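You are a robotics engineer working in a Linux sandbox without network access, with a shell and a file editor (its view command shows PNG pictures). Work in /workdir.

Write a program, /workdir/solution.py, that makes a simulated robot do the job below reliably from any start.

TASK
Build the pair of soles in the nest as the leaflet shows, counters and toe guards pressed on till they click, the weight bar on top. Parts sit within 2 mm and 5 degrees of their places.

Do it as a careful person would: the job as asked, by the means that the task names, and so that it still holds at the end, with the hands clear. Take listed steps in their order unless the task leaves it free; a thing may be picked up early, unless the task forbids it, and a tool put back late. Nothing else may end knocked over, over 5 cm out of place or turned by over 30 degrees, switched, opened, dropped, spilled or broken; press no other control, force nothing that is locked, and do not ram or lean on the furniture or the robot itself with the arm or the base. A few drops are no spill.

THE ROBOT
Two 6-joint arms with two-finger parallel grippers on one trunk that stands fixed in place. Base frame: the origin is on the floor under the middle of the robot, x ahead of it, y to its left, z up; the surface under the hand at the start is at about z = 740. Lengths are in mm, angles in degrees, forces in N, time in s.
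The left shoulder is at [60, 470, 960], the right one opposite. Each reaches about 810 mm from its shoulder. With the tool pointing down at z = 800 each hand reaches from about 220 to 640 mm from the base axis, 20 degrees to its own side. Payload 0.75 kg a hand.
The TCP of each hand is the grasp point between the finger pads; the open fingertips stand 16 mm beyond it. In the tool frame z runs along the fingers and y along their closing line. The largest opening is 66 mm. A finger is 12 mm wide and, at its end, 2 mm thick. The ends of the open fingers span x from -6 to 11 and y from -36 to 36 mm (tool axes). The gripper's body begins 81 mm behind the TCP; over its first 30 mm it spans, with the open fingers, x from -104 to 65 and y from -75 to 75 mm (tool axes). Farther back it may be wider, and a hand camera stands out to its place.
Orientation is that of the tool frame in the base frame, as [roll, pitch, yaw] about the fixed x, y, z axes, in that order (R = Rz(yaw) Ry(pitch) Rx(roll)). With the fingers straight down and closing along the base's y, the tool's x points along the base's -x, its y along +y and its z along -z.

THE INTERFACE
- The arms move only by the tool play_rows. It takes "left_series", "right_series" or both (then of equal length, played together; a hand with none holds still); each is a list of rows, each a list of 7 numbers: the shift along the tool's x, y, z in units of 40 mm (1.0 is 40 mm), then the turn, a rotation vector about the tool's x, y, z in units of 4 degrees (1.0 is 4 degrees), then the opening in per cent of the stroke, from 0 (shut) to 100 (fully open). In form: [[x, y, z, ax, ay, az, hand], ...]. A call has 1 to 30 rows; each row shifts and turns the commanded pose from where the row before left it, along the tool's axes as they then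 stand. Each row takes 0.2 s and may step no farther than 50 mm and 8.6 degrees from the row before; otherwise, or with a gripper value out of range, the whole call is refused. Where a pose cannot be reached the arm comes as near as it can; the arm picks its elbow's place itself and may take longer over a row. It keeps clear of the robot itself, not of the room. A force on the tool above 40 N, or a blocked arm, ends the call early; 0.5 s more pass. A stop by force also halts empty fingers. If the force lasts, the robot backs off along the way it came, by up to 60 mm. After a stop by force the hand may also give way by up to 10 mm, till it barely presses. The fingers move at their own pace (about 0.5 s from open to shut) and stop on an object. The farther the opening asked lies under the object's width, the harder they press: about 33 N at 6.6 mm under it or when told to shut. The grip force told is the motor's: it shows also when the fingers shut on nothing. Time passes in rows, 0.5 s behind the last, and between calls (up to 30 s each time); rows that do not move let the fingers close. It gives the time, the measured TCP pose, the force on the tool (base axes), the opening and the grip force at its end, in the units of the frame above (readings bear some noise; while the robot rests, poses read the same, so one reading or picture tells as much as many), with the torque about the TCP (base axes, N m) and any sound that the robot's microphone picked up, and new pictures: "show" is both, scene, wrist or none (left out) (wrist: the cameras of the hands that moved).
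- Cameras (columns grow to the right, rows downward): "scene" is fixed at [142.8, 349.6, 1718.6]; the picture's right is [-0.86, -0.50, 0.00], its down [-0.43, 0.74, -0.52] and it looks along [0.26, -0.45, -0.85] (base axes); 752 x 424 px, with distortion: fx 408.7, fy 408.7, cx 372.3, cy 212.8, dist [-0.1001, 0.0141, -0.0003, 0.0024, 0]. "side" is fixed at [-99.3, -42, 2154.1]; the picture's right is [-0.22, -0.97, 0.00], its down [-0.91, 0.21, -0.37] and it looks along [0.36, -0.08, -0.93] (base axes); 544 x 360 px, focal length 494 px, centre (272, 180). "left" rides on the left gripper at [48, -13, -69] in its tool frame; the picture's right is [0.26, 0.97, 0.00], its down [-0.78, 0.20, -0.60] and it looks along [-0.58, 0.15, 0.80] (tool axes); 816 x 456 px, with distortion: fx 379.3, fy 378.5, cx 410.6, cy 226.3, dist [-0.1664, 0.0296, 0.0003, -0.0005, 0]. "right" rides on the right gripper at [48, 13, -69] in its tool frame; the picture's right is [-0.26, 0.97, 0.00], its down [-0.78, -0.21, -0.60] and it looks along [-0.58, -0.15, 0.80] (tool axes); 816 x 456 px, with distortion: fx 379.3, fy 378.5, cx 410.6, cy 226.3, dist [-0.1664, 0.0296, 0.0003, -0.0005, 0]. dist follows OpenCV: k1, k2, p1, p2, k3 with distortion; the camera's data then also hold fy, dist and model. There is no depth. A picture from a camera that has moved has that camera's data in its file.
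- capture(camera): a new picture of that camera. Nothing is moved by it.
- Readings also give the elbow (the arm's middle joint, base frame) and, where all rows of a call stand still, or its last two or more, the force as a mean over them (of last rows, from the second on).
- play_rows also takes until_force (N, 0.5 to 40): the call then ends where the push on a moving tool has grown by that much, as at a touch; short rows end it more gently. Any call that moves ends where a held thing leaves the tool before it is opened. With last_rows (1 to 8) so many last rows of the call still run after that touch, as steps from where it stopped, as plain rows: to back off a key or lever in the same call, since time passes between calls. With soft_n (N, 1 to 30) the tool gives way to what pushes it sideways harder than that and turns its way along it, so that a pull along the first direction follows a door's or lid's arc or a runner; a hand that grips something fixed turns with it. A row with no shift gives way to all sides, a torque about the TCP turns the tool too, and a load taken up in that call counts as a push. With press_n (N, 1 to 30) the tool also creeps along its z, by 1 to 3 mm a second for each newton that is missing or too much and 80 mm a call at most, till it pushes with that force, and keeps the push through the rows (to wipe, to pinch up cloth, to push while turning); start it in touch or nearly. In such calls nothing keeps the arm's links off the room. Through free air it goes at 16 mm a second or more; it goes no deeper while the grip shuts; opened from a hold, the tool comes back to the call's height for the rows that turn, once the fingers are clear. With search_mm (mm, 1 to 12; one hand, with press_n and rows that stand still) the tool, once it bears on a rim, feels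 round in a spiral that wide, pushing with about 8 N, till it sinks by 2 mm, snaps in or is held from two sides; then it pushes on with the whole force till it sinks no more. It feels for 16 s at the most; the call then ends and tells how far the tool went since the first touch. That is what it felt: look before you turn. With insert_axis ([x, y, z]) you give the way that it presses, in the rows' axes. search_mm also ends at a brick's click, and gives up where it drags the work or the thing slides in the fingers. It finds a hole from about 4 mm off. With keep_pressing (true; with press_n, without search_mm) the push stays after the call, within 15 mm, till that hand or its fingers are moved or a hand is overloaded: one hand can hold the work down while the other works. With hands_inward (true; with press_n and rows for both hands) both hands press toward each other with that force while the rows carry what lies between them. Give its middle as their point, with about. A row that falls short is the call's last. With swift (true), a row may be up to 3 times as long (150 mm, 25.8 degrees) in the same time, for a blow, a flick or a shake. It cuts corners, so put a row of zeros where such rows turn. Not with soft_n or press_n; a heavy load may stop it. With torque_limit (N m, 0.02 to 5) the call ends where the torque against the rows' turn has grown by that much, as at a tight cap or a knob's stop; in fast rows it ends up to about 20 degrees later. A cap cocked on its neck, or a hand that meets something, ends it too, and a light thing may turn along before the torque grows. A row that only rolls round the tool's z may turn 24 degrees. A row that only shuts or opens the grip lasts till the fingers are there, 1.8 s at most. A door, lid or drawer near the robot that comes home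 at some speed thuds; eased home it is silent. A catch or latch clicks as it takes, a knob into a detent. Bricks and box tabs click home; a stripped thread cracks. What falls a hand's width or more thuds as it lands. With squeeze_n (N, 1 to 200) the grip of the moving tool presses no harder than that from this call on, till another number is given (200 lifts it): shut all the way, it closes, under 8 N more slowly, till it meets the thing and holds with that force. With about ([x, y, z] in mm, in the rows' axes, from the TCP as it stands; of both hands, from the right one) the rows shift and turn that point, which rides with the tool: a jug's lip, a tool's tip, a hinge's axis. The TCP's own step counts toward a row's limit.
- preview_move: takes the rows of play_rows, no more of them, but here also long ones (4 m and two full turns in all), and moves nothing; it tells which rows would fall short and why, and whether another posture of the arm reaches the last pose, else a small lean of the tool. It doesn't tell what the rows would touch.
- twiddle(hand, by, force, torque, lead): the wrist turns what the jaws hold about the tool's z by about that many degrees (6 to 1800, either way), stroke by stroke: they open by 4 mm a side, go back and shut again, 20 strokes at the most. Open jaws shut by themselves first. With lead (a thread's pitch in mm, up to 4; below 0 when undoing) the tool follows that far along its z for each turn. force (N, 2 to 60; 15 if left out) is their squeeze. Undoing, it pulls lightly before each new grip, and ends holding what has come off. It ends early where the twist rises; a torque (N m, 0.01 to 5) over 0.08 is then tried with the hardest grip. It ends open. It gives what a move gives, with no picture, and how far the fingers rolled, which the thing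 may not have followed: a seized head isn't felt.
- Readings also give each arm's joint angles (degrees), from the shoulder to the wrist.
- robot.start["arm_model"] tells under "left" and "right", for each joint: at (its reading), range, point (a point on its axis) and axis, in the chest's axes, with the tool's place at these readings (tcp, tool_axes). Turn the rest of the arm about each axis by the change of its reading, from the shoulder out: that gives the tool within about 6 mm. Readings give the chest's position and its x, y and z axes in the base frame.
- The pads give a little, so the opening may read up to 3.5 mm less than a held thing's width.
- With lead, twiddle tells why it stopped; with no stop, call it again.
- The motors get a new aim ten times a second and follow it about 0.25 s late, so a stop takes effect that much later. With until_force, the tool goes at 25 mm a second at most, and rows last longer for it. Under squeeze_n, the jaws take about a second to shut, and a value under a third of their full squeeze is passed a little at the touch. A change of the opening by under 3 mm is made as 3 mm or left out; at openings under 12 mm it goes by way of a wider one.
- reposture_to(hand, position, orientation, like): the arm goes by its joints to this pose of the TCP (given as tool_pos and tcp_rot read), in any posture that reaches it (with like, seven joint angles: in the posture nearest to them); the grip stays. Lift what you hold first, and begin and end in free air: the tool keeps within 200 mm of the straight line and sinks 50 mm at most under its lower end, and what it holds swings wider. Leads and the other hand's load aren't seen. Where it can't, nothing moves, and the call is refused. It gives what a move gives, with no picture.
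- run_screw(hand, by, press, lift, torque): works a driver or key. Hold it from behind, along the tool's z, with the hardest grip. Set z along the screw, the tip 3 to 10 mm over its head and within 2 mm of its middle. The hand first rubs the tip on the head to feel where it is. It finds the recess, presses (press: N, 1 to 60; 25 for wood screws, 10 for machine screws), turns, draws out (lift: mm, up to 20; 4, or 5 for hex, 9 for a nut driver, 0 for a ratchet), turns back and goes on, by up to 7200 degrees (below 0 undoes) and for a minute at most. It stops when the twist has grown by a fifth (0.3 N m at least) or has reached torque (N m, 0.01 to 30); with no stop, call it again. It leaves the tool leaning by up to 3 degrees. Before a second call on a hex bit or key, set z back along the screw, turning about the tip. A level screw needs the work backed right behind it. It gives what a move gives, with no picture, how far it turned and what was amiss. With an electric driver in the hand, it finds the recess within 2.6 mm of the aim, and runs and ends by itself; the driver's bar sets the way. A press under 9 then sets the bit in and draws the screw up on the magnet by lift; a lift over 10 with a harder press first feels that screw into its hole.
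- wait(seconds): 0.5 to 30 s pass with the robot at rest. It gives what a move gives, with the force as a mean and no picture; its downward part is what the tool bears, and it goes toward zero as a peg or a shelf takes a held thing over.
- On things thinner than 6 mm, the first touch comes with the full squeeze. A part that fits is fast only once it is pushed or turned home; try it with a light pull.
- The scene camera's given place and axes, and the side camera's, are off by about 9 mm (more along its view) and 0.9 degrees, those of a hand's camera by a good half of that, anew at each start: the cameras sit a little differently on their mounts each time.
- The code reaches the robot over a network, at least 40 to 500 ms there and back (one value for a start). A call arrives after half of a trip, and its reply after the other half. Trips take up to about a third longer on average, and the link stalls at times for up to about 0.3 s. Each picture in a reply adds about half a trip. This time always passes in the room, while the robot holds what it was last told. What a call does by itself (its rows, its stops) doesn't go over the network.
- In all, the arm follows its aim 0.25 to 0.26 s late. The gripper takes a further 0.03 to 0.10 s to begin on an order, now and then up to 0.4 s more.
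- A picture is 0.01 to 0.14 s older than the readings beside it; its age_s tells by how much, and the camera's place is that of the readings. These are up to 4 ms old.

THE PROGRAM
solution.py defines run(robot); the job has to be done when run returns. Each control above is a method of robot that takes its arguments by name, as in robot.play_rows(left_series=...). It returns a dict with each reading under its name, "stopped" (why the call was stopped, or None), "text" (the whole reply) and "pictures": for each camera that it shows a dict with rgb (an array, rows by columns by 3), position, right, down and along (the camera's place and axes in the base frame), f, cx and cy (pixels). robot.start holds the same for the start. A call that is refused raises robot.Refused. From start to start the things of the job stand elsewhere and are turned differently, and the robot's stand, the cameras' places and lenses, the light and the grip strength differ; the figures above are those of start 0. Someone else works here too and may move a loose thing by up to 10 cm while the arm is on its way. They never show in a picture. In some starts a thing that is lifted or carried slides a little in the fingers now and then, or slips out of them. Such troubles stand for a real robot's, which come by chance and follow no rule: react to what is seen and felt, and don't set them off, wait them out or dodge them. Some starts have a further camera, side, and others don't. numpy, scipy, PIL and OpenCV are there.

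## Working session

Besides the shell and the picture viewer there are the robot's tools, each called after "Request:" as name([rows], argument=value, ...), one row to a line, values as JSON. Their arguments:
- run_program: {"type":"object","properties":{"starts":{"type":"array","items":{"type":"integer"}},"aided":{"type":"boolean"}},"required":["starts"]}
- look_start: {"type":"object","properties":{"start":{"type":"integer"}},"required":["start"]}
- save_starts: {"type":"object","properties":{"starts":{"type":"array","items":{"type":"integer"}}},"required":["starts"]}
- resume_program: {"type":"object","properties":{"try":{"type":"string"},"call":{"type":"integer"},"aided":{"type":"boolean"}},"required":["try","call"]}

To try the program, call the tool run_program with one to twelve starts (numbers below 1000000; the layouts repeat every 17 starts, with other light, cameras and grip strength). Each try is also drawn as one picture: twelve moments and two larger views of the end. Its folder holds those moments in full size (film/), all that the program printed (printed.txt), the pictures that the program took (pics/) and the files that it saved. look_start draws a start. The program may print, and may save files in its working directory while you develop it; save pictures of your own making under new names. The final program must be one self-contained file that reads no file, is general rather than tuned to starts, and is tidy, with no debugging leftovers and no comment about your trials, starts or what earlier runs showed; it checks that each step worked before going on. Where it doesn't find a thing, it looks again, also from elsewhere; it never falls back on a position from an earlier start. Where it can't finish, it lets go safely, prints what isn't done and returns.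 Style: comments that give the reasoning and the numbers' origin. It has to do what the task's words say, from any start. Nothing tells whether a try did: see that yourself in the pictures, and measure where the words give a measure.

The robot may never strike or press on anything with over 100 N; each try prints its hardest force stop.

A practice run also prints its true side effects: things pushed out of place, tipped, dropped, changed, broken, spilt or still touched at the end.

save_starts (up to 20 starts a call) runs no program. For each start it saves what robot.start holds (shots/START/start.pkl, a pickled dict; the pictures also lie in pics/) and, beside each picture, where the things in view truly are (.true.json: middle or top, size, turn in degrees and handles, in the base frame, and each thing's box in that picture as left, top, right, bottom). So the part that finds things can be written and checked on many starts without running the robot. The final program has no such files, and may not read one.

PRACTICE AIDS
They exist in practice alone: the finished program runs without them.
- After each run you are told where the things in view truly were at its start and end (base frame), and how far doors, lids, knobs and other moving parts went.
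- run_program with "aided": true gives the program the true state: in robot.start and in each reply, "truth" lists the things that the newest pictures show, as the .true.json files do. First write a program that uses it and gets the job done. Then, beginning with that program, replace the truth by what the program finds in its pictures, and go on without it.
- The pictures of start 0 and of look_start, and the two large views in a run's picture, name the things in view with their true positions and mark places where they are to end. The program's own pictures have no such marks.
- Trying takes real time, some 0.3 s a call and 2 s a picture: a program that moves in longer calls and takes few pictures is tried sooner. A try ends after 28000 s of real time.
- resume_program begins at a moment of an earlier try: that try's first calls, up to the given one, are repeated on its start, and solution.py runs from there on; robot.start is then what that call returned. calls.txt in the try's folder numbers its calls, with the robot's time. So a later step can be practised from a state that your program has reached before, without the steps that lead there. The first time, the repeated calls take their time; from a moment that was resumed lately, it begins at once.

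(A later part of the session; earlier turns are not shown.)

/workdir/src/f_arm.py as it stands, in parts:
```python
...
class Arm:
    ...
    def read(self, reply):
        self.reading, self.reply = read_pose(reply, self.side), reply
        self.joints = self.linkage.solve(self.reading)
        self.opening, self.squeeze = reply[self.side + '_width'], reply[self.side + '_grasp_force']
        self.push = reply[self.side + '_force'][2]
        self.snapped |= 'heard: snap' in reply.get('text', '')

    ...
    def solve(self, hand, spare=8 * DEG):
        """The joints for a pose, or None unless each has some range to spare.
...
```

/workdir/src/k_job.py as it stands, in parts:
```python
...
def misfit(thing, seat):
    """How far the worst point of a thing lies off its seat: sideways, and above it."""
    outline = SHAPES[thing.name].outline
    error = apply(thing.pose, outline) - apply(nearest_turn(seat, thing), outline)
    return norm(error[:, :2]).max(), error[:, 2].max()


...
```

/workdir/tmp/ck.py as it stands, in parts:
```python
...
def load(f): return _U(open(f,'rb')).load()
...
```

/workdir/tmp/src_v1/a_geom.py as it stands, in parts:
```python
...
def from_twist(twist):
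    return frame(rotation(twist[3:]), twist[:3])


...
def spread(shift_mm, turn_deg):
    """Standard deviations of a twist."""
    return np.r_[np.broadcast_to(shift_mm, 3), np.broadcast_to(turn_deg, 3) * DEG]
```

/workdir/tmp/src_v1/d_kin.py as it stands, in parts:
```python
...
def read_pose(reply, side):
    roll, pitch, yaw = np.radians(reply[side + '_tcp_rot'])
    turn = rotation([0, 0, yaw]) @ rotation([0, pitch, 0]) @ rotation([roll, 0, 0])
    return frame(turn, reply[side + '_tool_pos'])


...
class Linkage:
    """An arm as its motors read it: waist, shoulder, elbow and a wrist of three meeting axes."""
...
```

```bash
cd /workdir && sed -i 's/return norm(error\[:, :2\]).max(), error\[:, 2\].max()/return np.array([norm(error[:, :2]).max(), error[:, 2].max()])/' src/k_job.py; cat > tmp/s.sh <<'EOF'
#!/bin/bash
# usage: s.sh run from to [all]
f=$(ls -d /workdir/runs/$1*)/out.txt
awk -v a=$2 -v b=$3 '($1+0>=a && $1+0<=b && $1 ~ /^[0-9]+$/){p=1} ($1 ~ /^[0-9]+$/ && $1+0>b){p=0} p' $f | sed -E 's/np.float64\((-?[0-9]+\.[0-9]{0,2})[0-9e-]*\)/\1/g; s/ +/ /g; s/\[ /[/g; s/ \]/]/g' | (if [ -z "$4" ]; then grep -v -E "servo| dip "; else cat; fi) | cut -c1-170
EOF
chmod +x tmp/s.sh; tmp/s.sh 019_start5 160 450
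```

```text
 163 504 grip 12.9 14.0 31.2 [0.46 0.63 0.91] 0.3
 165 511 held (45, 46) [0.08 0.12 -0.1 0.11 -0.22 0.09] 12.9 [0.34 -0.07 0.07 0.01 0.02 -0.01]
 170 521 held (40, 45) [0.21 0.14 -0.23 0.22 -0.36 0.1] 12.9 [0.21 -0.05 -0.06 -0. 0.09 -0.]
 170 521 let go (0.76, 6.16) [0.75 0.1 6. 0.19 -0.32 0.04]
 171 523 opened [0.56 -0.25 1.23]
 175 540 fill 1.0 0.0
 175 540 fill 1.0 0.0
 175 540 RESULT shank left True
 175 540 shank right [548.8 -498.84 739.55] cost 0.37 right 0.0
 176 547 view (68, 70) [0.22 0.07 -0.04 0.97 0.09 -0.13] [548.74 -498.62 739.51]
 177 550 view (68, 70) [0.32 -0.11 -0.07 0.19 0.23 0.] [548.86 -498.3 739.44]
 180 556 grip 12.9 14.0 30.8 [0.73 0.12 0.5] 0.7
 182 563 held (43, 43) [-0.47 -0.16 0.09 -0.05 -0.66 0.35] 12.9 [0.13 0.24 -0.06 0.1 0.03 0.01]
 190 577 held (36, 43) [0.01 -0.05 -0.03 -0.15 -0.21 -0.1] 12.9 [0.04 0.09 -0.22 0.07 0.03 0.06]
 192 580 held (31, 44) [-0.88 0.5 0.48 -0.25 0.18 -0.51] 12.9 [0.19 0.18 -0.14 0.09 0.02 -0.02]
 194 583 held (35, 45) [-0.66 -0.32 0.47 -0.46 -2.06 0.88] 12.9 [-0.1 0.13 -0.2 0.04 0.03 0.01]
 196 586 held (35, 45) [-0.58 0.43 0.48 0.03 0.31 -0.47] 12.9 [-0.13 0.2 0.09 0.09 0.06 0.]
 196 586 let go (0.81, 9.51) [-0.29 0.62 8.44 -0.54 -2.28 -0.32]
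 197 589 opened [2.2 -0.5 -1.05]
 200 599 fill 1.0 0.0
 200 599 fill 1.0 0.0
 200 599 RESULT shank right True
 200 599 heel cushion left [507.56 152.46 740.01] cost 0.63 left -10.0
 202 610 view (35, 40) [-0.07 -0.01 -0. -0. 0. -4.07] [507.48 152.47 740.]
 203 613 view (37, 40) [0.29 -0.03 -0.01 -0. 0. -3.85] [507.75 152.35 740.]
 206 620 grip 28.2 30.0 14.2 [-0.18 -0.25 0.84] 0.8
 208 626 held (28, 29) [0.14 -0.1 0.08 -0.11 2.09 -0.37] 28.2 [0.21 -0.38 0.14 0.01 -0.04 -0.12]
 213 635 held (23, 29) [-0.02 0.01 0.09 0.41 0.31 -0.06] 28.2 [-0.16 -0.12 -0.09 -0.02 -0.04 -0.08]
 213 635 let go (0.12, 9.76) [0.07 0.11 9.65 0.15 0.42 -0.]
 214 637 opened [0.21 0.11 0.67]
 218 655 fill 1.0 0.0
 218 655 fill 1.0 0.0
 218 655 RESULT heel cushion left True
 218 655 heel cushion right [493.45 -399.52 740.] cost 0.04 right 0.0
 219 660 view (32, 40) [0.19 0.04 -0.01 -0. -0. -5.01] [493.65 -399.54 739.99]
 220 663 view (34, 40) [-0.03 0.05 -0.01 0. 0. -3.01] [493.64 -399.48 739.98]
 224 672 grip 28.2 30.0 14.1 [1.05 1.71 -0.3] 1.8
 226 678 held (28, 29) [0.25 -0.05 -0.18 0.39 0.45 -0.4] 28.2 [0.27 0.1 0.02 0.09 -0.04 0.03]
 229 683 held (27, 29) [0.05 -0.02 0.02 -0.25 0.79 -0.33] 28.2 [0.16 0.29 0.14 0.11 -0.03 0.06]
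 229 683 let go (0.66, 10.31) [0.65 -0.1 10.11 -0.01 0.79 -0.]
 230 685 opened [0.54 -0.09 -0.04]
 233 696 fill 1.0 0.0
 233 696 fill 1.0 0.0
 233 696 RESULT heel cushion right True
 233 696 side pad left [557.39 176.81 739.92] cost 1.08 left -20.0
 235 705 view (36, 36) [0.09 0. -0. -0. -0. 7.01] [557.47 176.85 739.92]
 236 708 view (40, 40) [-0.01 -0.03 -0.01 0. 0. 1.5] [557.48 176.82 739.91]
 240 717 grip 19.4 21.0 13.3 [-0.01 -0.55 -0.09] 0.0
 242 723 held (28, 28) [-0. 0.58 0.01 1.36 0.27 -0.19] 19.4 [0.25 -0.04 0.34 -0.06 -0.06 0.08]
 249 736 held (28, 28) [-0.07 0.07 0.13 0.43 -0.05 -0.09] 19.4 [0.29 -0.23 0.29 -0.11 -0.04 0.07]
 249 736 let go (0.59, 12.20) [0.17 -0.59 12.12 0.29 0.35 -0.]
 250 739 opened [-0.53 -0.87 -0.33]
 253 749 fill 1.0 0.0
 253 749 fill 1.0 0.0
 253 749 RESULT side pad left True
 253 749 side pad right [445.36 -490.74 739.9] cost 0.01 right 0.0
 255 758 view (35, 40) [-0.14 0.46 0.01 -0. -0. -0.19] [445.49 -490.28 739.9]
 256 761 view (38, 40) [0.2 -0.32 -0.01 0. -0. -0.1] [445.48 -490.65 739.89]
 259 768 grip 19.4 21.0 14.5 [0. -1.15 0.13] 1.0
 261 774 held (26, 26) [0.7 -0.13 0.16 -0.67 2.77 0.51] 19.4 [0.18 -0.02 -0.01 -0.02 -0.08 -0.]
 265 781 held (26, 26) [0.06 -0.06 0.08 -0.31 0.16 -0.43] 19.4 [-0.46 0. -0.18 -0.02 -0.21 -0.04]
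 265 781 let go (0.14, 10.47) [-0.04 0.14 10.41 -0.14 0.33 0.]
 266 784 opened [0.19 -0.11 0.39]
 269 794 fill 1.0 0.0
 269 794 fill 1.0 0.0
 269 794 RESULT side pad right True
 269 794 ball pad left [655.36 150.07 739.92] cost 18.09 left -42.0
 271 805 view (14, 14) [-0.42 -0.19 -0. -0. -0. -0.18] [654.91 150.14 739.92]
 272 808 view (40, 40) [0.73 0.32 -0.04 -0. 0.01 -0.85] [655.69 150. 739.89]
 275 814 grip 19.4 21.0 14.4 [-1.52 0.18 0.34] 2.9
 277 821 held (17, 17) [-1.33 -0.09 -0.54 0.59 -0.47 -0.33] 19.4 [0.11 -0.13 0.14 0.08 0.01 -0.01]
 287 840 held (15, 17) [-0.15 0.01 0.06 0.27 0.16 -0.07] 19.4 [0.15 -0.2 0.23 0.04 -0.05 -0.01]
 287 840 let go (0.26, 11.26) [0.03 -0.19 11.12 0.77 0.15 -0.28]
 288 842 opened [-0.49 0.64 -0.16]
 292 860 fill 1.0 0.0
 292 860 fill 1.0 0.0
 292 860 RESULT ball pad left True
 292 860 ball pad right [626.32 -487.31 739.93] cost 0.97 right -10.0
 293 866 view (34, 40) [0.1 0.1 -0.01 -0. -0. 0.19] [626.18 -487.34 739.91]
 294 869 view (37, 40) [-0.11 -0.2 -0.02 -0. -0. 0.13] [626.39 -487.24 739.89]
 297 875 grip 19.4 21.0 13.8 [1.49 1.51 0.73] 0.3
 299 882 held (29, 29) [2.33 -0.01 -0.72 -1.22 -2.07 -0.41] 19.4 [-0.02 0.18 0.03 0.03 -0. -0.02]
 302 887 held (29, 29) [0. -0.03 0.06 -0.41 -0.24 0.02] 19.4 [0.1 0.1 0.19 0.01 0.01 -0.02]
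 302 887 let go (0.54, 11.69) [-0.15 0.42 11.58 -0.4 0.31 -0.35]
 303 890 opened [0.7 0.07 0.33]
 306 900 fill 1.0 0.0
 306 900 fill 1.0 0.0
 306 900 RESULT ball pad right True
 306 900 toe guard left [529.58 -26.95 739.98] cost 6.37 right -35.0
 307 905 view (27, 27) [0.09 -0.14 0.01 0.01 0. -0.43] [529.67 -27.09 739.99]
 308 908 view (44, 44) [-0.31 -0. 0.02 0.01 -0. -0.14] [529.35 -27.09 740.01]
 315 923 grip 3.7 3.4 31.3 [0.66 0.27 0.55] -0.2
 317 928 held (24, 31) [0.22 0.05 0.11 -0.48 0.99 -0.55] 3.4 [-0.08 -0.05 -0.06 0.01 -0.02 0.]
 327 949 held (21, 27) [0.01 0.12 0.04 0.16 -0.08 -0.03] 3.4 [-0.15 0.32 -0.02 -0.01 0.04 -0.02]
 335 965 held (22, 28) [-0.14 -0.02 0.03 0.04 0.27 0.13] 3.4 [-0.35 -0.22 0.18 0.07 -0.04 -0.04]
 337 968 held (22, 28) [-0.02 -0.02 0.05 0.11 0.12 -0.03] 3.4 [-0.1 0.03 0.09 -0.02 0.04 -0.01]
 343 979 held (25, 26) [0.08 0.03 0.06 0.14 -0.12 -0.08] 3.7 [0.19 -0.12 0.26 0.06 -0.04 0.01]
 343 979 down (0.59, 1.66) 2.6
 349 990 press 10 [1.4, -0.4, 11.2] [414.56 -77.25 787.34] False
 ## heard: snap
 350 992 press 15 [6.7, 5.4, 12.8] [414.47 -77.56 787.33] True
 351 994 let go (0.97, 0.91) [-0.71 0.33 0.84 0.09 0.06 0.37]
 352 996 opened [0.51 0.49 0.37]
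 355 1006 after (164, 185) (0.71, 0.37) [-0.03 0.13 -0.02 0.75 -0.48 -0.94] [404.22 -54.08 757.62]
 355 1006 RESULT toe guard left True
 355 1006 toe guard right [608.94 -415.42 740.04] cost 2.31 right 10.0
 356 1012 view (73, 89) [0.17 -0. 0.02 0. -0. 0.47] [608.93 -415.58 740.06]
 357 1014 view (79, 89) [0.2 0.05 -0. -0. 0. -0.46] [608.99 -415.78 740.06]
 359 1019 grip 3.4 3.4 30.9 [-0.33 -0.22 -1.61] 0.6
 362 1032 held (44, 54) [0.39 -0.23 -0.05 -0.07 0.03 -1.71] 3.4 [-0.08 -0.17 0.03 -0.05 0.03 0.06]
 367 1040 held (46, 56) [-0. -0.02 0.03 -0.1 0.06 -0.05] 3.4 [-0.17 0.41 0.18 -0.15 -0.02 -0.12]
 370 1046 held (43, 54) [-0.09 0.05 -0.17 -0.08 0.07 0.41] 3.4 [0.06 -0.07 0.05 -0.04 0.04 0.02]
 370 1046 down (0.72, 1.12) 1.7
 376 1058 press 10 [5.6, 5.8, 13.4] [414.91 -175.17 784.21] False
 377 1059 press 15 [4.3, 4.7, 16.1] [415. -175.87 783.71] False
 378 1061 press 20 [6.7, 7.3, 19.9] [414.8 -176.17 783.4] False
 ## heard: snap
 379 1063 press 25 [8.8, 10.3, 22.7] [414.8 -176.26 783.3] True
 380 1065 let go (1.97, -0.03) [-1.07 -1.52 -0.29 -0.38 0.04 -0.31]
 381 1067 opened [-0.53 -1.09 -1.62]
 384 1077 after (155, 173) (0.86, 0.38) [-0.44 0.24 -0.51 0.96 1.31 -0.5] [404.26 -156.62 757.24]
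 384 1077 RESULT toe guard right True
 384 1077 heel counter left [533.69 79.53 739.83] cost 10.15 left 10.0
 386 1089 view (58, 58) [0.25 0.03 -0.01 -0. -0.01 -0.13] [533.65 79.78 739.82]
 387 1092 view (55, 59) [0.06 -0.12 -0.01 -0. -0.01 0.19] [533.76 79.84 739.81]
 390 1098 grip 3.7 3.4 30.9 [-1.1 -0.29 -0.35] 0.1
 392 1105 held (36, 40) [-0.91 -0.3 -0.83 -0.01 -0.04 -1.93] 3.4 [0.08 0.02 -0.27 -0.04 0.06 0.05]
 400 1121 held (34, 41) [-0.01 0.02 -0.04 -0.08 -0.03 -0.05] 3.4 [0.22 0.11 -0.13 -0.06 0.06 0.07]
 403 1127 held (34, 41) [-0.1 0.03 -0.2 0.08 0.24 0.12] 3.4 [0.07 -0.04 -0.05 -0.06 0.03 0.01]
 403 1127 down (1.17, 4.39) 1.9
 405 1131 press 10 [-0.5, -1.4, 11.4] [240.71 -32.34 790.56] False
 ## heard: snap
 406 1133 press 15 [-2.6, -0.1, 14.3] [240.98 -32.01 790.12] True
 407 1135 let go (1.94, -0.55) [1.33 1.06 -1.08 0.55 -1.12 -0.45]
 408 1137 opened [0.8 0.27 -0.2]
 412 1154 after (155, 178) (0.92, -0.01) [-0.18 0.57 -0.07 -0.08 0.08 -0.62] [254.18 -55.07 757.37]
 412 1154 RESULT heel counter left True
 412 1154 heel counter right [487.61 -307.53 739.98] cost 1.75 right 0.0
 413 1160 view (46, 48) [-0.06 0.24 -0.03 0. -0.01 -0.03] [487.8 -307.7 739.95]
 414 1163 view (38, 42) [-0.03 -0.06 -0.02 -0. -0.01 0.16] [487.79 -307.63 739.93]
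 416 1168 grip 3.4 3.4 30.8 [1.02 -0.54 -0.23] 2.0
 418 1176 held (37, 37) [0.54 0.7 -0.4 -0.19 -0.58 1.03] 3.4 [-0.1 -0.21 0.1 -0. -0.01 -0.03]
 424 1188 held (37, 37) [-0.09 0.01 -0.04 -0.06 -0.1 0.22] 3.4 [0.16 -0.04 0.1 -0.03 0.01 -0.01]
 429 1199 held (35, 35) [0.01 -0.15 0.11 -0.19 0.18 0.02] 3.4 [0.14 -0.11 0.26 -0. 0.05 -0.1]
 434 1209 held (36, 36) [-0.18 0.08 -0.08 -0.02 0.02 0.15] 3.4 [0.24 -0.16 -0.03 -0.02 0.04 -0.02]
 439 1218 held (22, 35) [0.47 -0.8 0.03 -1.83 0.69 -0.29] 3.7 [0.01 -0.29 -0.11 -0.01 0.03 -0.06]
 439 1218 down (3.87, 5.09) 9.6
 443 1226 press 10 [0.0, 1.9, 18.8] [237.33 -134.25 791.08] False
 444 1228 press 15 [1.0, 5.2, 25.3] [237.24 -134.45 790.88] False
 ## heard: snap
 445 1230 press 20 [-0.9, 2.0, 25.9] [237.04 -134.85 790.78] True
 446 1232 let go (1.11, -0.45) [0.52 0.57 -1.35 -1.6 0.76 -0.63]
 447 1234 opened [-0.58 0.04 0.2]
 450 1244 after (124, 163) (0.78, 0.08) [-0.09 0.39 -0.23 -0.44 -0.43 -0.73] [254.63 -157.27 757.4]
 450 1244 RESULT heel counter right True
 450 1244 insole left [370.83 344.12 750.44] cost 5.35 left -20.0
```

```bash
cd /workdir && tmp/s.sh 019_start5 450 490 all
```

```text
 450 1244 after (124, 163) (0.78, 0.08) [-0.09 0.39 -0.23 -0.44 -0.43 -0.73] [254.63 -157.27 757.4]
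 450 1244 RESULT heel counter right True
 450 1244 insole left [370.83 344.12 750.44] cost 5.35 left -20.0
 452 1253 view (78, 83) [-0.36 0.55 -0.01 -0.08 0.03 -0.22] [370.35 344.56 750.44]
 453 1256 view (61, 69) [0.13 -0.23 0.01 -0.07 0.03 0.24] [370.52 344.38 750.44]
 453 1256 servo [1.52 2.58] 3.05 1.27
 454 1258 servo [1.33 1.46] 2.02 1.3
 455 1260 servo [0.93 0.77] 1.3 1.21
 457 1264 dip -1.49 0.5
 458 1265 grip 40.8 40.3 12.4 [-0.94 1.58 -1.12] 0.9
 460 1272 held (29, 29) [0.76 -1.03 0.21 1.08 -0.26 -1.98] 40.8 [0.1 -0.04 -0.19 -0.01 0. 0.]
 460 1272 servo [-4.25 -10.99] 14.66 2.6
 461 1275 servo [-2.2 -8.69] 9.27 -1.83
 462 1278 servo [-1.2 -8.61] 9.29 -1.79
 463 1280 servo [1.14 -8.96] 9.09 -5.28
 464 1283 servo [2.23 -8.39] 8.85 -1.91
 465 1285 servo [1.36 -7.68] 8.13 -2.38
 466 1287 servo [1.72 -6.69] 7.18 -1.4
 467 1290 servo [2.73 -7.42] 8.09 -2.38
 468 1292 servo [3.83 -7.89] 8.91 -0.75
 469 1295 servo [2.84 -6.1] 6.9 1.0
 470 1297 servo [2.55 -7.67] 8.37 1.77
 471 1300 servo [3.05 -7.93] 8.85 1.01
 472 1302 servo [1.22 -5.59] 5.88 3.14
 473 1305 servo [1.59 -7.28] 7.51 0.42
 474 1307 servo [2.53 -9.43] 9.84 -0.24
 475 1310 servo [2.48 -7.52] 8.37 1.91
 476 1312 servo [3.2 -7.78] 8.43 -2.79
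 477 1315 servo [3.68 -7.6] 8.68 -1.24
 478 1317 servo [2.23 -7.03] 7.43 0.11
 479 1320 servo [3.21 -6.63] 7.74 1.15
 480 1322 SETBACK the hand does not settle
 484 1332 opened [-1.14 0.85 -1.14]
 485 1334 insole left [320.73 79.28 740.] cost 4.3 left -20.0
 486 1336 view (80, 81) [0.77 0.57 0.03 -0. 0.02 -0.68] [321.5 79.85 740.03]
 487 1339 view (62, 69) [-0.07 0.08 0.06 -0.01 0.02 0.27] [321.43 79.93 740.08]
 487 1339 servo [0.12 1.31] 1.32 1.21
 489 1344 dip -0.08 1.9
 490 1345 grip 40.5 40.3 13.4 [-0.15 0.37 0.22] 1.3
```

```bash
cd /workdir && python - <<'EOF'
import pickle
S,L=pickle.load(open('runs/019_start5/log.pkl','rb'))
for n in (460,461,462,463,470,479):
    r=L[n-1][2];print(n,r['left_joint angles'],r['left_force'],r['left_wrist_torque'],r['left_tool_pos'],r['left_tcp_rot'])
print(L[469][2]['text'])
print(S['arm_model']['left']['range'])
S,L=pickle.load(open('runs/019_start8/log.pkl','rb'))
print(L[257][2]['text']);print(L[259][2]['text'])
EOF
tmp/s.sh 019_start8 207 262 all; tmp/s.sh 019_start6 60 135
```

```text
460 [72.1, 51.2, 0.0, 58.5, -24.9, 67.3, 79.9] [1.7, -3.9, -1.0] [0.01, 0.03, -0.01] [308.7, -48.5, 817.3] [176.8, 23.2, 178.0]
461 [72.1, 51.2, 0.0, 59.5, -24.3, 65.5, 82.4] [-0.1, -0.2, -0.7] [-0.02, -0.02, 0.01] [306.3, -50.1, 811.4] [178.8, 22.7, -179.4]
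462 [72.1, 51.2, 0.0, 59.5, -24.0, 65.6, 82.4] [-2.1, 7.3, -0.2] [-0.29, -0.08, -0.11] [305.4, -50.2, 811.0] [178.9, 22.4, -179.2]
463 [72.3, 51.2, 0.0, 60.2, -24.0, 65.1, 82.4] [0.7, -3.0, -2.4] [-0.14, -0.04, -0.06] [302.8, -49.0, 807.6] [178.7, 22.4, -179.7]
470 [72.4, 50.6, 0.0, 59.9, -23.5, 65.3, 82.0] [-3.4, 9.7, -1.5] [-0.23, -0.09, -0.12] [302.0, -51.6, 814.0] [179.3, 22.1, -179.6]
479 [72.4, 50.6, 0.0, 60.0, -23.3, 65.1, 82.0] [-1.9, 6.1, -0.4] [0.0, 0.02, -0.03] [301.3, -52.4, 813.5] [179.5, 22.0, -179.6]
time_s: 1297.4
left_tool_pos: [302.0, -51.6, 814.0]
left_tcp_rot: [179.3, 22.1, -179.6]
left_force: [-3.4, 9.7, -1.5]
left_wrist_torque: [-0.23, -0.09, -0.12]
left_width: 40.8
left_grasp_force: 12.3
left_joint angles: [72.4, 50.6, 0.0, 59.9, -23.5, 65.3, 82.0]
left_elbow: [142.2, 212.9, 1104.1]
right_tool_pos: [326.9, -518.7, 999.2]
right_tcp_rot: [178.9, -0.1, -177.9]
right_force: [-0.7, 0.2, -0.1]
right_wrist_torque: [0.02, 0.02, -0.01]
right_width: 65.6
right_grasp_force: 0.0
right_joint angles: [-11.1, -15.0, 0.0, 117.7, 1.1, 77.7, -13.5]
right_elbow: [39.9, -466.0, 1264.8]
left joints allow a turn about the tool's z of: [250.0, -90.0]
chest position: [-0.1, -0.0, 959.9]
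chest axes: [[1.0, 0.0, 0.0], [0.0, 1.0, 0.0], [0.0, 0.0, 1.0]]
[[-175.0, 175.0], [-104.0, 70.0], [0.0, 0.0], [2.0, 178.0], [-175.0, 175.0], [-105.0, 126.0], [-175.0, 175.0]]
time_s: 577.5
left_tool_pos: [326.0, 520.7, 1001.7]
left_tcp_rot: [-179.5, 1.5, -178.4]
left_force: [-4.3, 0.6, -1.1]
left_wrist_torque: [-0.07, 0.11, -0.01]
left_width: 65.9
left_grasp_force: 0.1
left_joint angles: [-11.4, -16.3, 0.0, 118.5, 0.8, 76.5, -10.0]
left_elbow: [33.0, 465.1, 1265.0]
right_tool_pos: [257.7, -385.8, 803.5]
right_tcp_rot: [-177.9, -2.1, 2.1]
right_force: [2.1, 0.1, 5.3]
right_wrist_torque: [-0.01, 0.18, -0.06]
right_width: 54.1
right_grasp_force: 0.0
right_joint angles: [22.0, -1.3, 0.0, 150.7, 2.7, 27.8, -162.5]
right_elbow: [109.0, -450.1, 1261.1]
right hand out of reach, approached as far as the arm can: row 1 (row 1: the arm would meet the robot's body; short by 4.0 mm and 0.0 degrees)
right joints allow a turn about the tool's z of: [320.0, 0.0]
chest position: [0.1, 0.2, 960.1]
chest axes: [[1.0, 0.0, 0.0], [0.0, 1.0, 0.0], [0.0, 0.0, 1.0]]
time_s: 580.8
left_tool_pos: [326.4, 521.0, 1001.8]
left_tcp_rot: [-179.5, 1.5, -178.4]
left_force: [-2.2, 0.2, 0.1]
left_wrist_torque: [-0.09, 0.07, -0.02]
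left_width: 65.9
left_grasp_force: 0.0
left_joint angles: [-11.3, -16.3, 0.0, 118.4, 0.7, 76.5, -10.0]
left_elbow: [34.0, 465.1, 1264.9]
right_tool_pos: [251.9, -386.5, 806.2]
right_tcp_rot: [-178.5, -0.9, 2.8]
right_force: [1.5, 1.5, 7.0]
right_wrist_torque: [-0.11, 0.19, 0.04]
right_width: 54.1
right_grasp_force: 0.1
right_joint angles: [22.5, -2.1, 0.0, 150.8, 2.2, 29.9, -162.2]
right_elbow: [105.0, -450.9, 1262.0]
right hand out of reach, approached as far as the arm can: row 1 (row 1: the arm would meet the robot's body; short by 10.0 mm and 0.0 degrees)
right joints allow a turn about the tool's z of: [320.0, 0.0]
chest position: [0.1, 0.2, 960.1]
chest axes: [[1.0, 0.0, 0.0], [0.0, 1.0, 0.0], [0.0, 0.0, 1.0]]
 207 474 view (78, 85) [0.5 -0.19 0.07 0.08 0.03 0.08] [316.01 -109.38 749.96]
 208 476 view (89, 91) [-0.02 0.27 0.12 -0.08 0.01 0.05] [315.98 -109.1 750.07]
 208 476 servo [0.03 1.72] 1.73 -0.46
 209 477 servo [-1.05 -0.43] 1.17 -0.63
 211 480 grip 51.2 51.0 12.6 [0.69 -1.22 0.25] 0.8
 213 484 held (40, 40) [0.58 0.18 0. -0.63 -0.36 0.5] 51.2 [0.06 -0.34 0.09 -0.03 0.02 -0.06]
 213 484 servo [-0.99 1.05] 2.0 9.41
 214 486 servo [-0.97 -0.9] 1.48 -0.13
 215 488 servo [-0.08 1.69] 1.93 -0.44
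 216 489 servo [-1.27 -1.1] 1.82 -0.05
 217 491 servo [-0.2 1.01] 1.22 -0.98
 218 492 servo [1.07 1.19] 1.73 -1.49
 219 494 servo [0.1 -0.03] 0.14 -0.51
 220 494 held (41, 41) [0. 0.01 -0.01 -0.06 -0.01 0.03] 50.9 [-0.11 -0.42 0.26 0.03 -0. -0.01]
 220 494 servo [-0.17 0.15] 0.25 -0.66
 220 494 let go (0.29, 5.90) [0.01 0.27 5.81 -0.07 0.05 0.01]
 221 495 opened [0.16 0. 0.33]
 224 503 after (182, 230) (1.61, 1.25) [0.18 0.2 0.53 -1.16 0.11 0.81] [316.25 -105.84 748.64]
 224 503 RESULT outsole right True
 224 503 midsole left [270.68 275.39 740.24] cost 0.01 left 0.0
 226 514 view (164, 164) [-0.07 -1.01 -0.02 0. -0. 0.21] [270.63 274.38 740.22]
 227 516 view (164, 165) [-0.21 0.77 -0.02 0. 0. -0.04] [270.4 275.15 740.21]
 227 516 servo [-0.08 1.75] 1.75 2.14
 228 518 servo [-1.06 1.68] 2.05 1.29
 229 520 servo [1.1 -0.52] 1.27 1.04
 231 523 grip 41.6 41.8 12.9 [0.41 0.37 0.54] 1.2
 233 528 held (156, 156) [0.35 -0.27 -0.32 -0.01 -0.65 0.01] 41.6 [-0.14 -0.22 0.01 -0.01 -0.03 0.02]
 233 528 servo [-1.78 -3.93] 4.45 6.16
 234 531 servo [0.98 -1.06] 1.88 -2.59
 235 533 servo [1.44 -2.36] 2.9 -2.35
 236 535 servo [0.65 -1.27] 1.57 -0.22
 237 536 servo [-0.43 -0.36] 0.68 0.03
 238 538 servo [-0.26 0.31] 0.7 0.34
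 239 539 servo [-0.92 -0.02] 0.98 0.31
 240 541 servo [-0.04 0.43] 0.58 0.49
 241 541 held (155, 155) [0.87 -0.27 -0.47 0.32 1.52 -1.37] 41.3 [-0.15 -0.17 0.17 -0.04 -0.03 -0.03]
 241 541 servo [-0.8 0.38] 2.32 -2.51
 242 543 servo [-2.02 0.27] 2.1 -3.17
 243 545 servo [1.45 -2.19] 2.67 -2.89
 244 547 servo [1.14 -0.53] 1.37 -1.25
 245 549 servo [0.28 0.96] 1.31 -1.31
 246 550 servo [-0.68 1.14] 1.49 1.13
 247 552 servo [-0.72 0.47] 0.87 1.63
 248 553 servo [0.07 -1.] 1.13 0.78
 249 554 servo [0.21 -0.45] 0.53 0.86
 250 554 held (155, 155) [-0.05 -0.07 -0.2 -0.02 0.1 -0.09] 41.3 [0.15 -0.08 0.14 0. -0.02 0.04]
 250 554 servo [-0.34 -0.09] 0.54 0.51
 250 554 let go (0.33, 10.16) [0.18 -0.23 9.69 0.36 0.24 -0.12]
 251 556 opened [-0.74 0.45 1.64]
 254 564 after (560, 560) (0.52, 1.21) [0.38 -0.21 0.07 1.85 -0.04 -0.09] [317.13 -4.95 752.01]
 254 564 RESULT midsole left True
 254 564 midsole right [271.5 -384.54 739.98] cost 1.45 right 0.0
 257 576 view (167, 167) [-0.14 0.3 -0.01 -0. 0. -0.04] [271.35 -384.25 739.97]
 258 578 SETBACK the arm fell short
 258 578 midsole right [271.35 -384.25 739.97] cost 1.42 right 0.0
 259 580 view (165, 165) [-0.19 -0.16 -0. 0. 0. -0.01] [271.16 -384.41 739.97]
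 260 581 SETBACK the arm fell short
 260 581 midsole right [271.16 -384.41 739.97] cost 1.43 right 0.0
 261 583 view (166, 166) [0.08 0.08 -0. 0. 0. -0.01] [271.24 -384.33 739.97]
 262 584 SETBACK the arm fell short
 262 584 midsole right [271.24 -384.33 739.97] cost 1.43 right 0.0
 61 235 after (187, 218) (1.94, 1.58) [0.73 0.22 0.74 0.78 -0.31 -0.87] [327.7 48.27 748.67]
 61 235 RESULT outsole left True
 61 235 outsole right [322.36 -215.13 740.25] cost 0.25 right -10.0
 63 244 view (84, 85) [-0.15 0.22 0. -0.01 0.01 -0.03] [322.21 -214.91 740.25]
 64 246 view (90, 92) [0.04 -0.03 -0. -0.01 0. 0.06] [322.25 -214.93 740.25]
 67 253 grip 41.2 51.0 13.7 [0.72 1.79 1.07] -0.7
 69 258 doubt (28, 52)
 69 258 held (78, 78) [-0.18 -0.51 -4.52 -4.46 7.29 0.4] 36.0 [0.12 -0.07 0.05 0.04 0.02 0.06]
 73 266 held (41, 41) [-0.19 -0.01 0.08 0.1 -0.3 0.02] 36.0 [0.19 0.09 0.14 0.01 0.01 0.06]
 73 266 let go (0.39, 5.48) [-0.36 -0.03 5.14 0.15 -0.18 -0.04]
 74 268 opened [0.04 -0.2 5.46]
 77 277 after (179, 223) (1.61, 0.87) [-0.13 0.19 0.34 -0.83 0.09 0.81] [327.92 -52.56 748.27]
 77 277 RESULT outsole right True
 77 277 midsole left [275.19 324.33 739.92] cost 0.0 left 0.0
 80 290 view (164, 167) [-0.13 0.04 0. 0. -0. 0.02] [275.07 324.36 739.93]
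 81 292 view (164, 169) [-0.18 0.34 0. 0. 0.01 -0.] [274.89 324.7 739.93]
 85 300 grip 41.9 41.8 12.9 [-0.95 0.29 0.05] 0.9
 87 306 doubt (27, 165)
 87 306 held (164, 167) [1.39 -0.79 3.51 -0.21 -12.16 -1.67] 41.9 [0.13 0.07 -0.01 0.04 -0.01 -0.01]
 93 318 held (163, 167) [-0. 0.03 0.03 0.07 -0.18 0.01] 41.9 [0.06 0.07 -0.02 -0.03 0.01 -0.02]
 97 324 held (163, 167) [0.01 0.01 0.02 0.03 -0.01 0.01] 41.9 [0.03 0.08 0.01 -0.01 -0.01 -0.02]
 97 324 let go (0.63, 8.24) [0.6 -0.29 7.73 -0.15 -0.29 -0.03]
 98 326 opened [-3.58 0.32 -2.96]
 101 336 after (571, 571) (0.77, -0.16) [0.1 0.63 -0.46 0.39 0.11 -0.08] [327.79 48.76 751.74]
 101 336 RESULT midsole left True
 101 336 midsole right [299. -310.58 740.] cost 0.01 right 0.0
 103 344 view (220, 220) [-0. 0.19 -0. 0. -0. 0.] [298.99 -310.38 739.99]
 104 346 view (223, 223) [-0.05 -0.08 0. -0. -0.01 0.05] [298.94 -310.47 740.]
 107 352 grip 41.5 41.8 13.0 [0.55 -0.32 0.94] 1.7
 109 358 held (185, 190) [-0.48 0.48 -0.26 -0.09 -0.32 1.05] 41.5 [-0.38 -0.31 0.21 -0. -0.11 -0.08]
 117 371 held (200, 201) [-0.01 0.01 -0.01 -0. 0.03 0.03] 41.5 [-0.28 -0.38 0.47 0.03 -0.09 -0.03]
 117 371 let go (0.75, 7.62) [-0.65 0.42 7.23 -0.06 0.23 -0.04]
 118 373 opened [0.71 -0.39 1.22]
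 121 383 after (537, 537) (0.67, 0.55) [-0.3 -0.06 -0.08 -0.82 -0.16 -0.32] [327.04 -52.78 751.97]
 121 383 RESULT midsole right True
 121 383 shank left [513.72 527.08 739.3] cost 0.21 left 0.0
 123 393 view (0, 70) [0. 0. 0. 0. 0. 0.] [513.72 527.08 739.3]
 126 404 hunt shank 3 [414.62 805.53 734.47]
 126 404 SETBACK it is not where it was
 126 404 shank left [414.62 805.53 734.47] cost inf None None
 129 419 hunt shank 3 [534.94 886.71 756.8]
 129 419 SETBACK no arm can take the shank
 129 419 shank left [534.94 886.71 756.8] cost inf None None
 132 432 hunt shank 3 [691.41 966.39 747.42]
 132 432 SETBACK no arm can take the shank
 132 432 shank left [691.41 966.39 747.42] cost inf None None
 132 432 hunt shank 0 False
 132 432 hunt shank 0 False
 135 446 hunt shank 2 [416.9 -1.45 796.27]
 135 446 SETBACK no arm can take the shank
 135 446 shank left [416.9 -1.45 796.27] cost 14.16 left 42.0
 135 446 SETBACK no free way there
 135 446 shank left [416.9 -1.45 796.27] cost 14.16 left 42.0
 135 446 SETBACK no free way there
 135 446 shank left [416.9 -1.45 796.27] cost 14.16 left 42.0
 135 446 SETBACK no free way there
 135 446 shank left [416.9 -1.45 796.27] cost 14.16 left 42.0
 135 446 SETBACK no free way there
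 135 446 shank left [416.9 -1.45 796.27] cost 14.16 left 42.0
 135 446 SETBACK no free way there
 135 446 shank left [416.9 -1.45 796.27] cost 14.16 left 42.0
 135 446 SETBACK no free way there
Stopped at the left shank: no free way there
cpu 151.11593044199998 sim 445.9
```

```bash
cd /workdir && cat > tmp/cmd.py <<'EOF'
UPTO='f';exec(open('/workdir/tmp/dev.py').read())
run,side,a,b=sys.argv[1],sys.argv[2],int(sys.argv[3]),int(sys.argv[4])
S,L=pickle.load(open(run+'/log.pkl','rb'));lk=Linkage(S,side);c=read_pose(S,side)
for n,(name,kw,r) in enumerate(L,1):
    if side+'_series' in kw:
        for row in kw[side+'_series']: c=c@from_twist(np.array(row[:6])*spread(40,4))
        if a<=n<=b:
            q=lk.solve(read_pose(r,side));print(n,np.degrees(q).round(1),np.degrees(lk.solve(c)-q),r[side+'_force'],r[side+'_wrist_torque'])
        if r.get('stopped') or 'out of reach' in r['text']: c=read_pose(r,side)
EOF
python tmp/cmd.py runs/019_start5 left 459 472; python tmp/cmd.py runs/019_start5 left 391 403; ls runs/019_start5/film
```

```text
459 [-33.7  12.8 139.2  47.8  22.1 -87.7] [ 0.43 -0.82  0.08  0.32  0.35  0.45] [4.5, -2.4, -4.3] [0.24, 0.04, 0.12]
460 [-72.1  51.2  58.5  24.9  67.4 -79.9] [ 0.13 -0.77  0.56 -0.25 -0.18  0.16] [1.7, -3.9, -1.0] [0.01, 0.03, -0.01]
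461 [-72.1  51.2  59.5  24.3  65.5 -82.4] [ 0.09 -0.6   0.89 -0.2  -0.49  0.08] [-0.1, -0.2, -0.7] [-0.02, -0.02, 0.01]
462 [-72.1  51.2  59.5  24.   65.6 -82.4] [-0.01 -0.78  1.1  -0.16 -0.69  0.14] [-2.1, 7.3, -0.2] [-0.29, -0.08, -0.11]
463 [-72.3  51.   60.5  24.1  64.9 -82.6] [ 0.12 -0.81  0.33 -0.49 -0.21  0.32] [0.7, -3.0, -2.4] [-0.14, -0.04, -0.06]
464 [-72.3  51.   59.7  23.6  65.6 -82.2] [ 0.09 -0.9   0.86 -0.13 -0.83  0.06] [-3.3, 10.2, -1.8] [-0.26, -0.11, -0.07]
465 [-72.3  51.   59.9  23.9  65.2 -82.6] [ 0.1  -1.03  0.82 -0.45 -0.63  0.43] [3.5, -11.9, -0.9] [0.26, 0.06, 0.06]
466 [-72.4  50.9  59.9  23.8  64.9 -82.3] [ 0.12 -1.03  0.81 -0.52 -0.42  0.25] [1.2, -5.7, -1.6] [0.05, -0.02, 0.06]
467 [-72.4  50.8  60.3  23.7  64.8 -82.4] [ 0.14 -1.03  0.51 -0.47 -0.26  0.3 ] [-1.2, -0.4, -2.0] [-0.09, -0.06, 0.01]
468 [-72.4  50.7  60.1  23.4  65.3 -82.2] [ 0.19 -0.91  0.54 -0.25 -0.58  0.12] [-0.8, 1.8, -1.4] [-0.05, 0.02, -0.03]
469 [-72.4  50.6  60.   23.5  64.9 -82.3] [ 0.18 -0.85  0.65 -0.28 -0.27  0.2 ] [0.2, -4.1, -0.9] [-0.09, -0.04, -0.02]
470 [-72.3  50.6  60.   23.6  65.3 -82.1] [ 0.15 -0.74  0.67 -0.29 -0.56 -0.05] [-3.4, 9.7, -1.5] [-0.23, -0.09, -0.12]
471 [-72.3  50.6  59.9  23.3  65.5 -82.3] [ 0.14 -0.74  0.8  -0.08 -0.84  0.11] [-3.7, 11.6, -1.8] [-0.22, -0.08, -0.09]
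472 [-72.3  50.6  59.6  23.6  65.  -82.2] [ 0.09 -0.67  1.11 -0.27 -0.55  0.  ] [1.2, -3.2, 0.6] [-0.02, 0.08, 0.03]
391 [ -42.1   57.8   48.5   -0.3   66.2 -162.5] [ 0.04 -1.1  -0.09  0.34  0.35  0.2 ] [14.0, -13.9, -2.3] [0.21, 0.17, -0.02]
392 [-67.8  45.4  68.1  -7.2  66.  -95. ] [ 0.15 -0.46  0.59 -0.45 -0.06  0.48] [0.3, -2.5, -0.4] [-0.06, -0.09, -0.01]
393 [-67.8  45.8  69.3  -7.4  64.3 -96.3] [ 0.12 -0.07  0.29 -0.59 -0.15  0.25] [-3.6, 5.5, 0.0] [-0.31, -0.07, 0.05]
394 [-67.8  46.   69.4  -7.6  64.5 -96.4] [ 0.13 -0.16  0.19 -0.61 -0.31  0.37] [-2.0, 3.4, 0.5] [0.14, 0.07, -0.02]
395 [-67.7  46.   69.2  -7.8  63.6 -96.2] [ 0.1  -0.2   0.39 -0.56 -0.46  0.29] [-3.1, 6.5, -0.8] [0.16, 0.0, -0.04]
396 [-67.8  46.1  68.9  -7.7  63.6 -96.6] [ 0.16 -0.2   0.62 -0.74 -0.45  0.7 ] [-3.1, 10.0, 0.3] [-0.19, 0.01, 0.03]
397 [-67.8  46.   69.   -7.9  63.7 -96.1] [ 0.16 -0.12  0.52 -0.61 -0.21  0.31] [-1.8, 5.0, 0.1] [-0.16, 0.01, 0.03]
398 [-67.8  46.3  68.8  -8.   64.5 -96.2] [ 0.18 -0.4   0.66 -0.53 -0.44  0.25] [-0.2, -3.3, 0.1] [0.23, 0.12, 0.02]
399 [-67.8  46.2  69.   -7.9  63.7 -96.1] [ 0.11 -0.35  0.5  -0.43 -0.11  0.2 ] [0.1, -0.5, 0.2] [-0.12, -0.05, 0.0]
401 [-67.8  46.6  69.   -7.9  63.9 -96.3] [ 0.12 -0.28  0.44 -0.44 -0.28  0.36] [-0.6, 0.1, 1.5] [0.29, 0.13, -0.05]
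402 [-67.8  46.7  69.1  -7.8  63.7 -96.3] [ 0.13 -0.26  0.39 -0.54 -0.13  0.39] [2.6, -5.7, 0.6] [0.3, 0.08, -0.06]
403 [-67.8  46.8  69.   -7.8  63.7 -96.4] [ 0.2   0.01  0.79 -0.66 -0.57  0.48] [0.5, 0.8, 1.9] [0.05, 0.09, -0.06]
00_0s.png
01_55s.png
02_112s.png
03_220s.png
04_354s.png
05_494s.png
06_763s.png
07_994s.png
08_1228s.png
09_1511s.png
10_1763s.png
11_2135s.png
```

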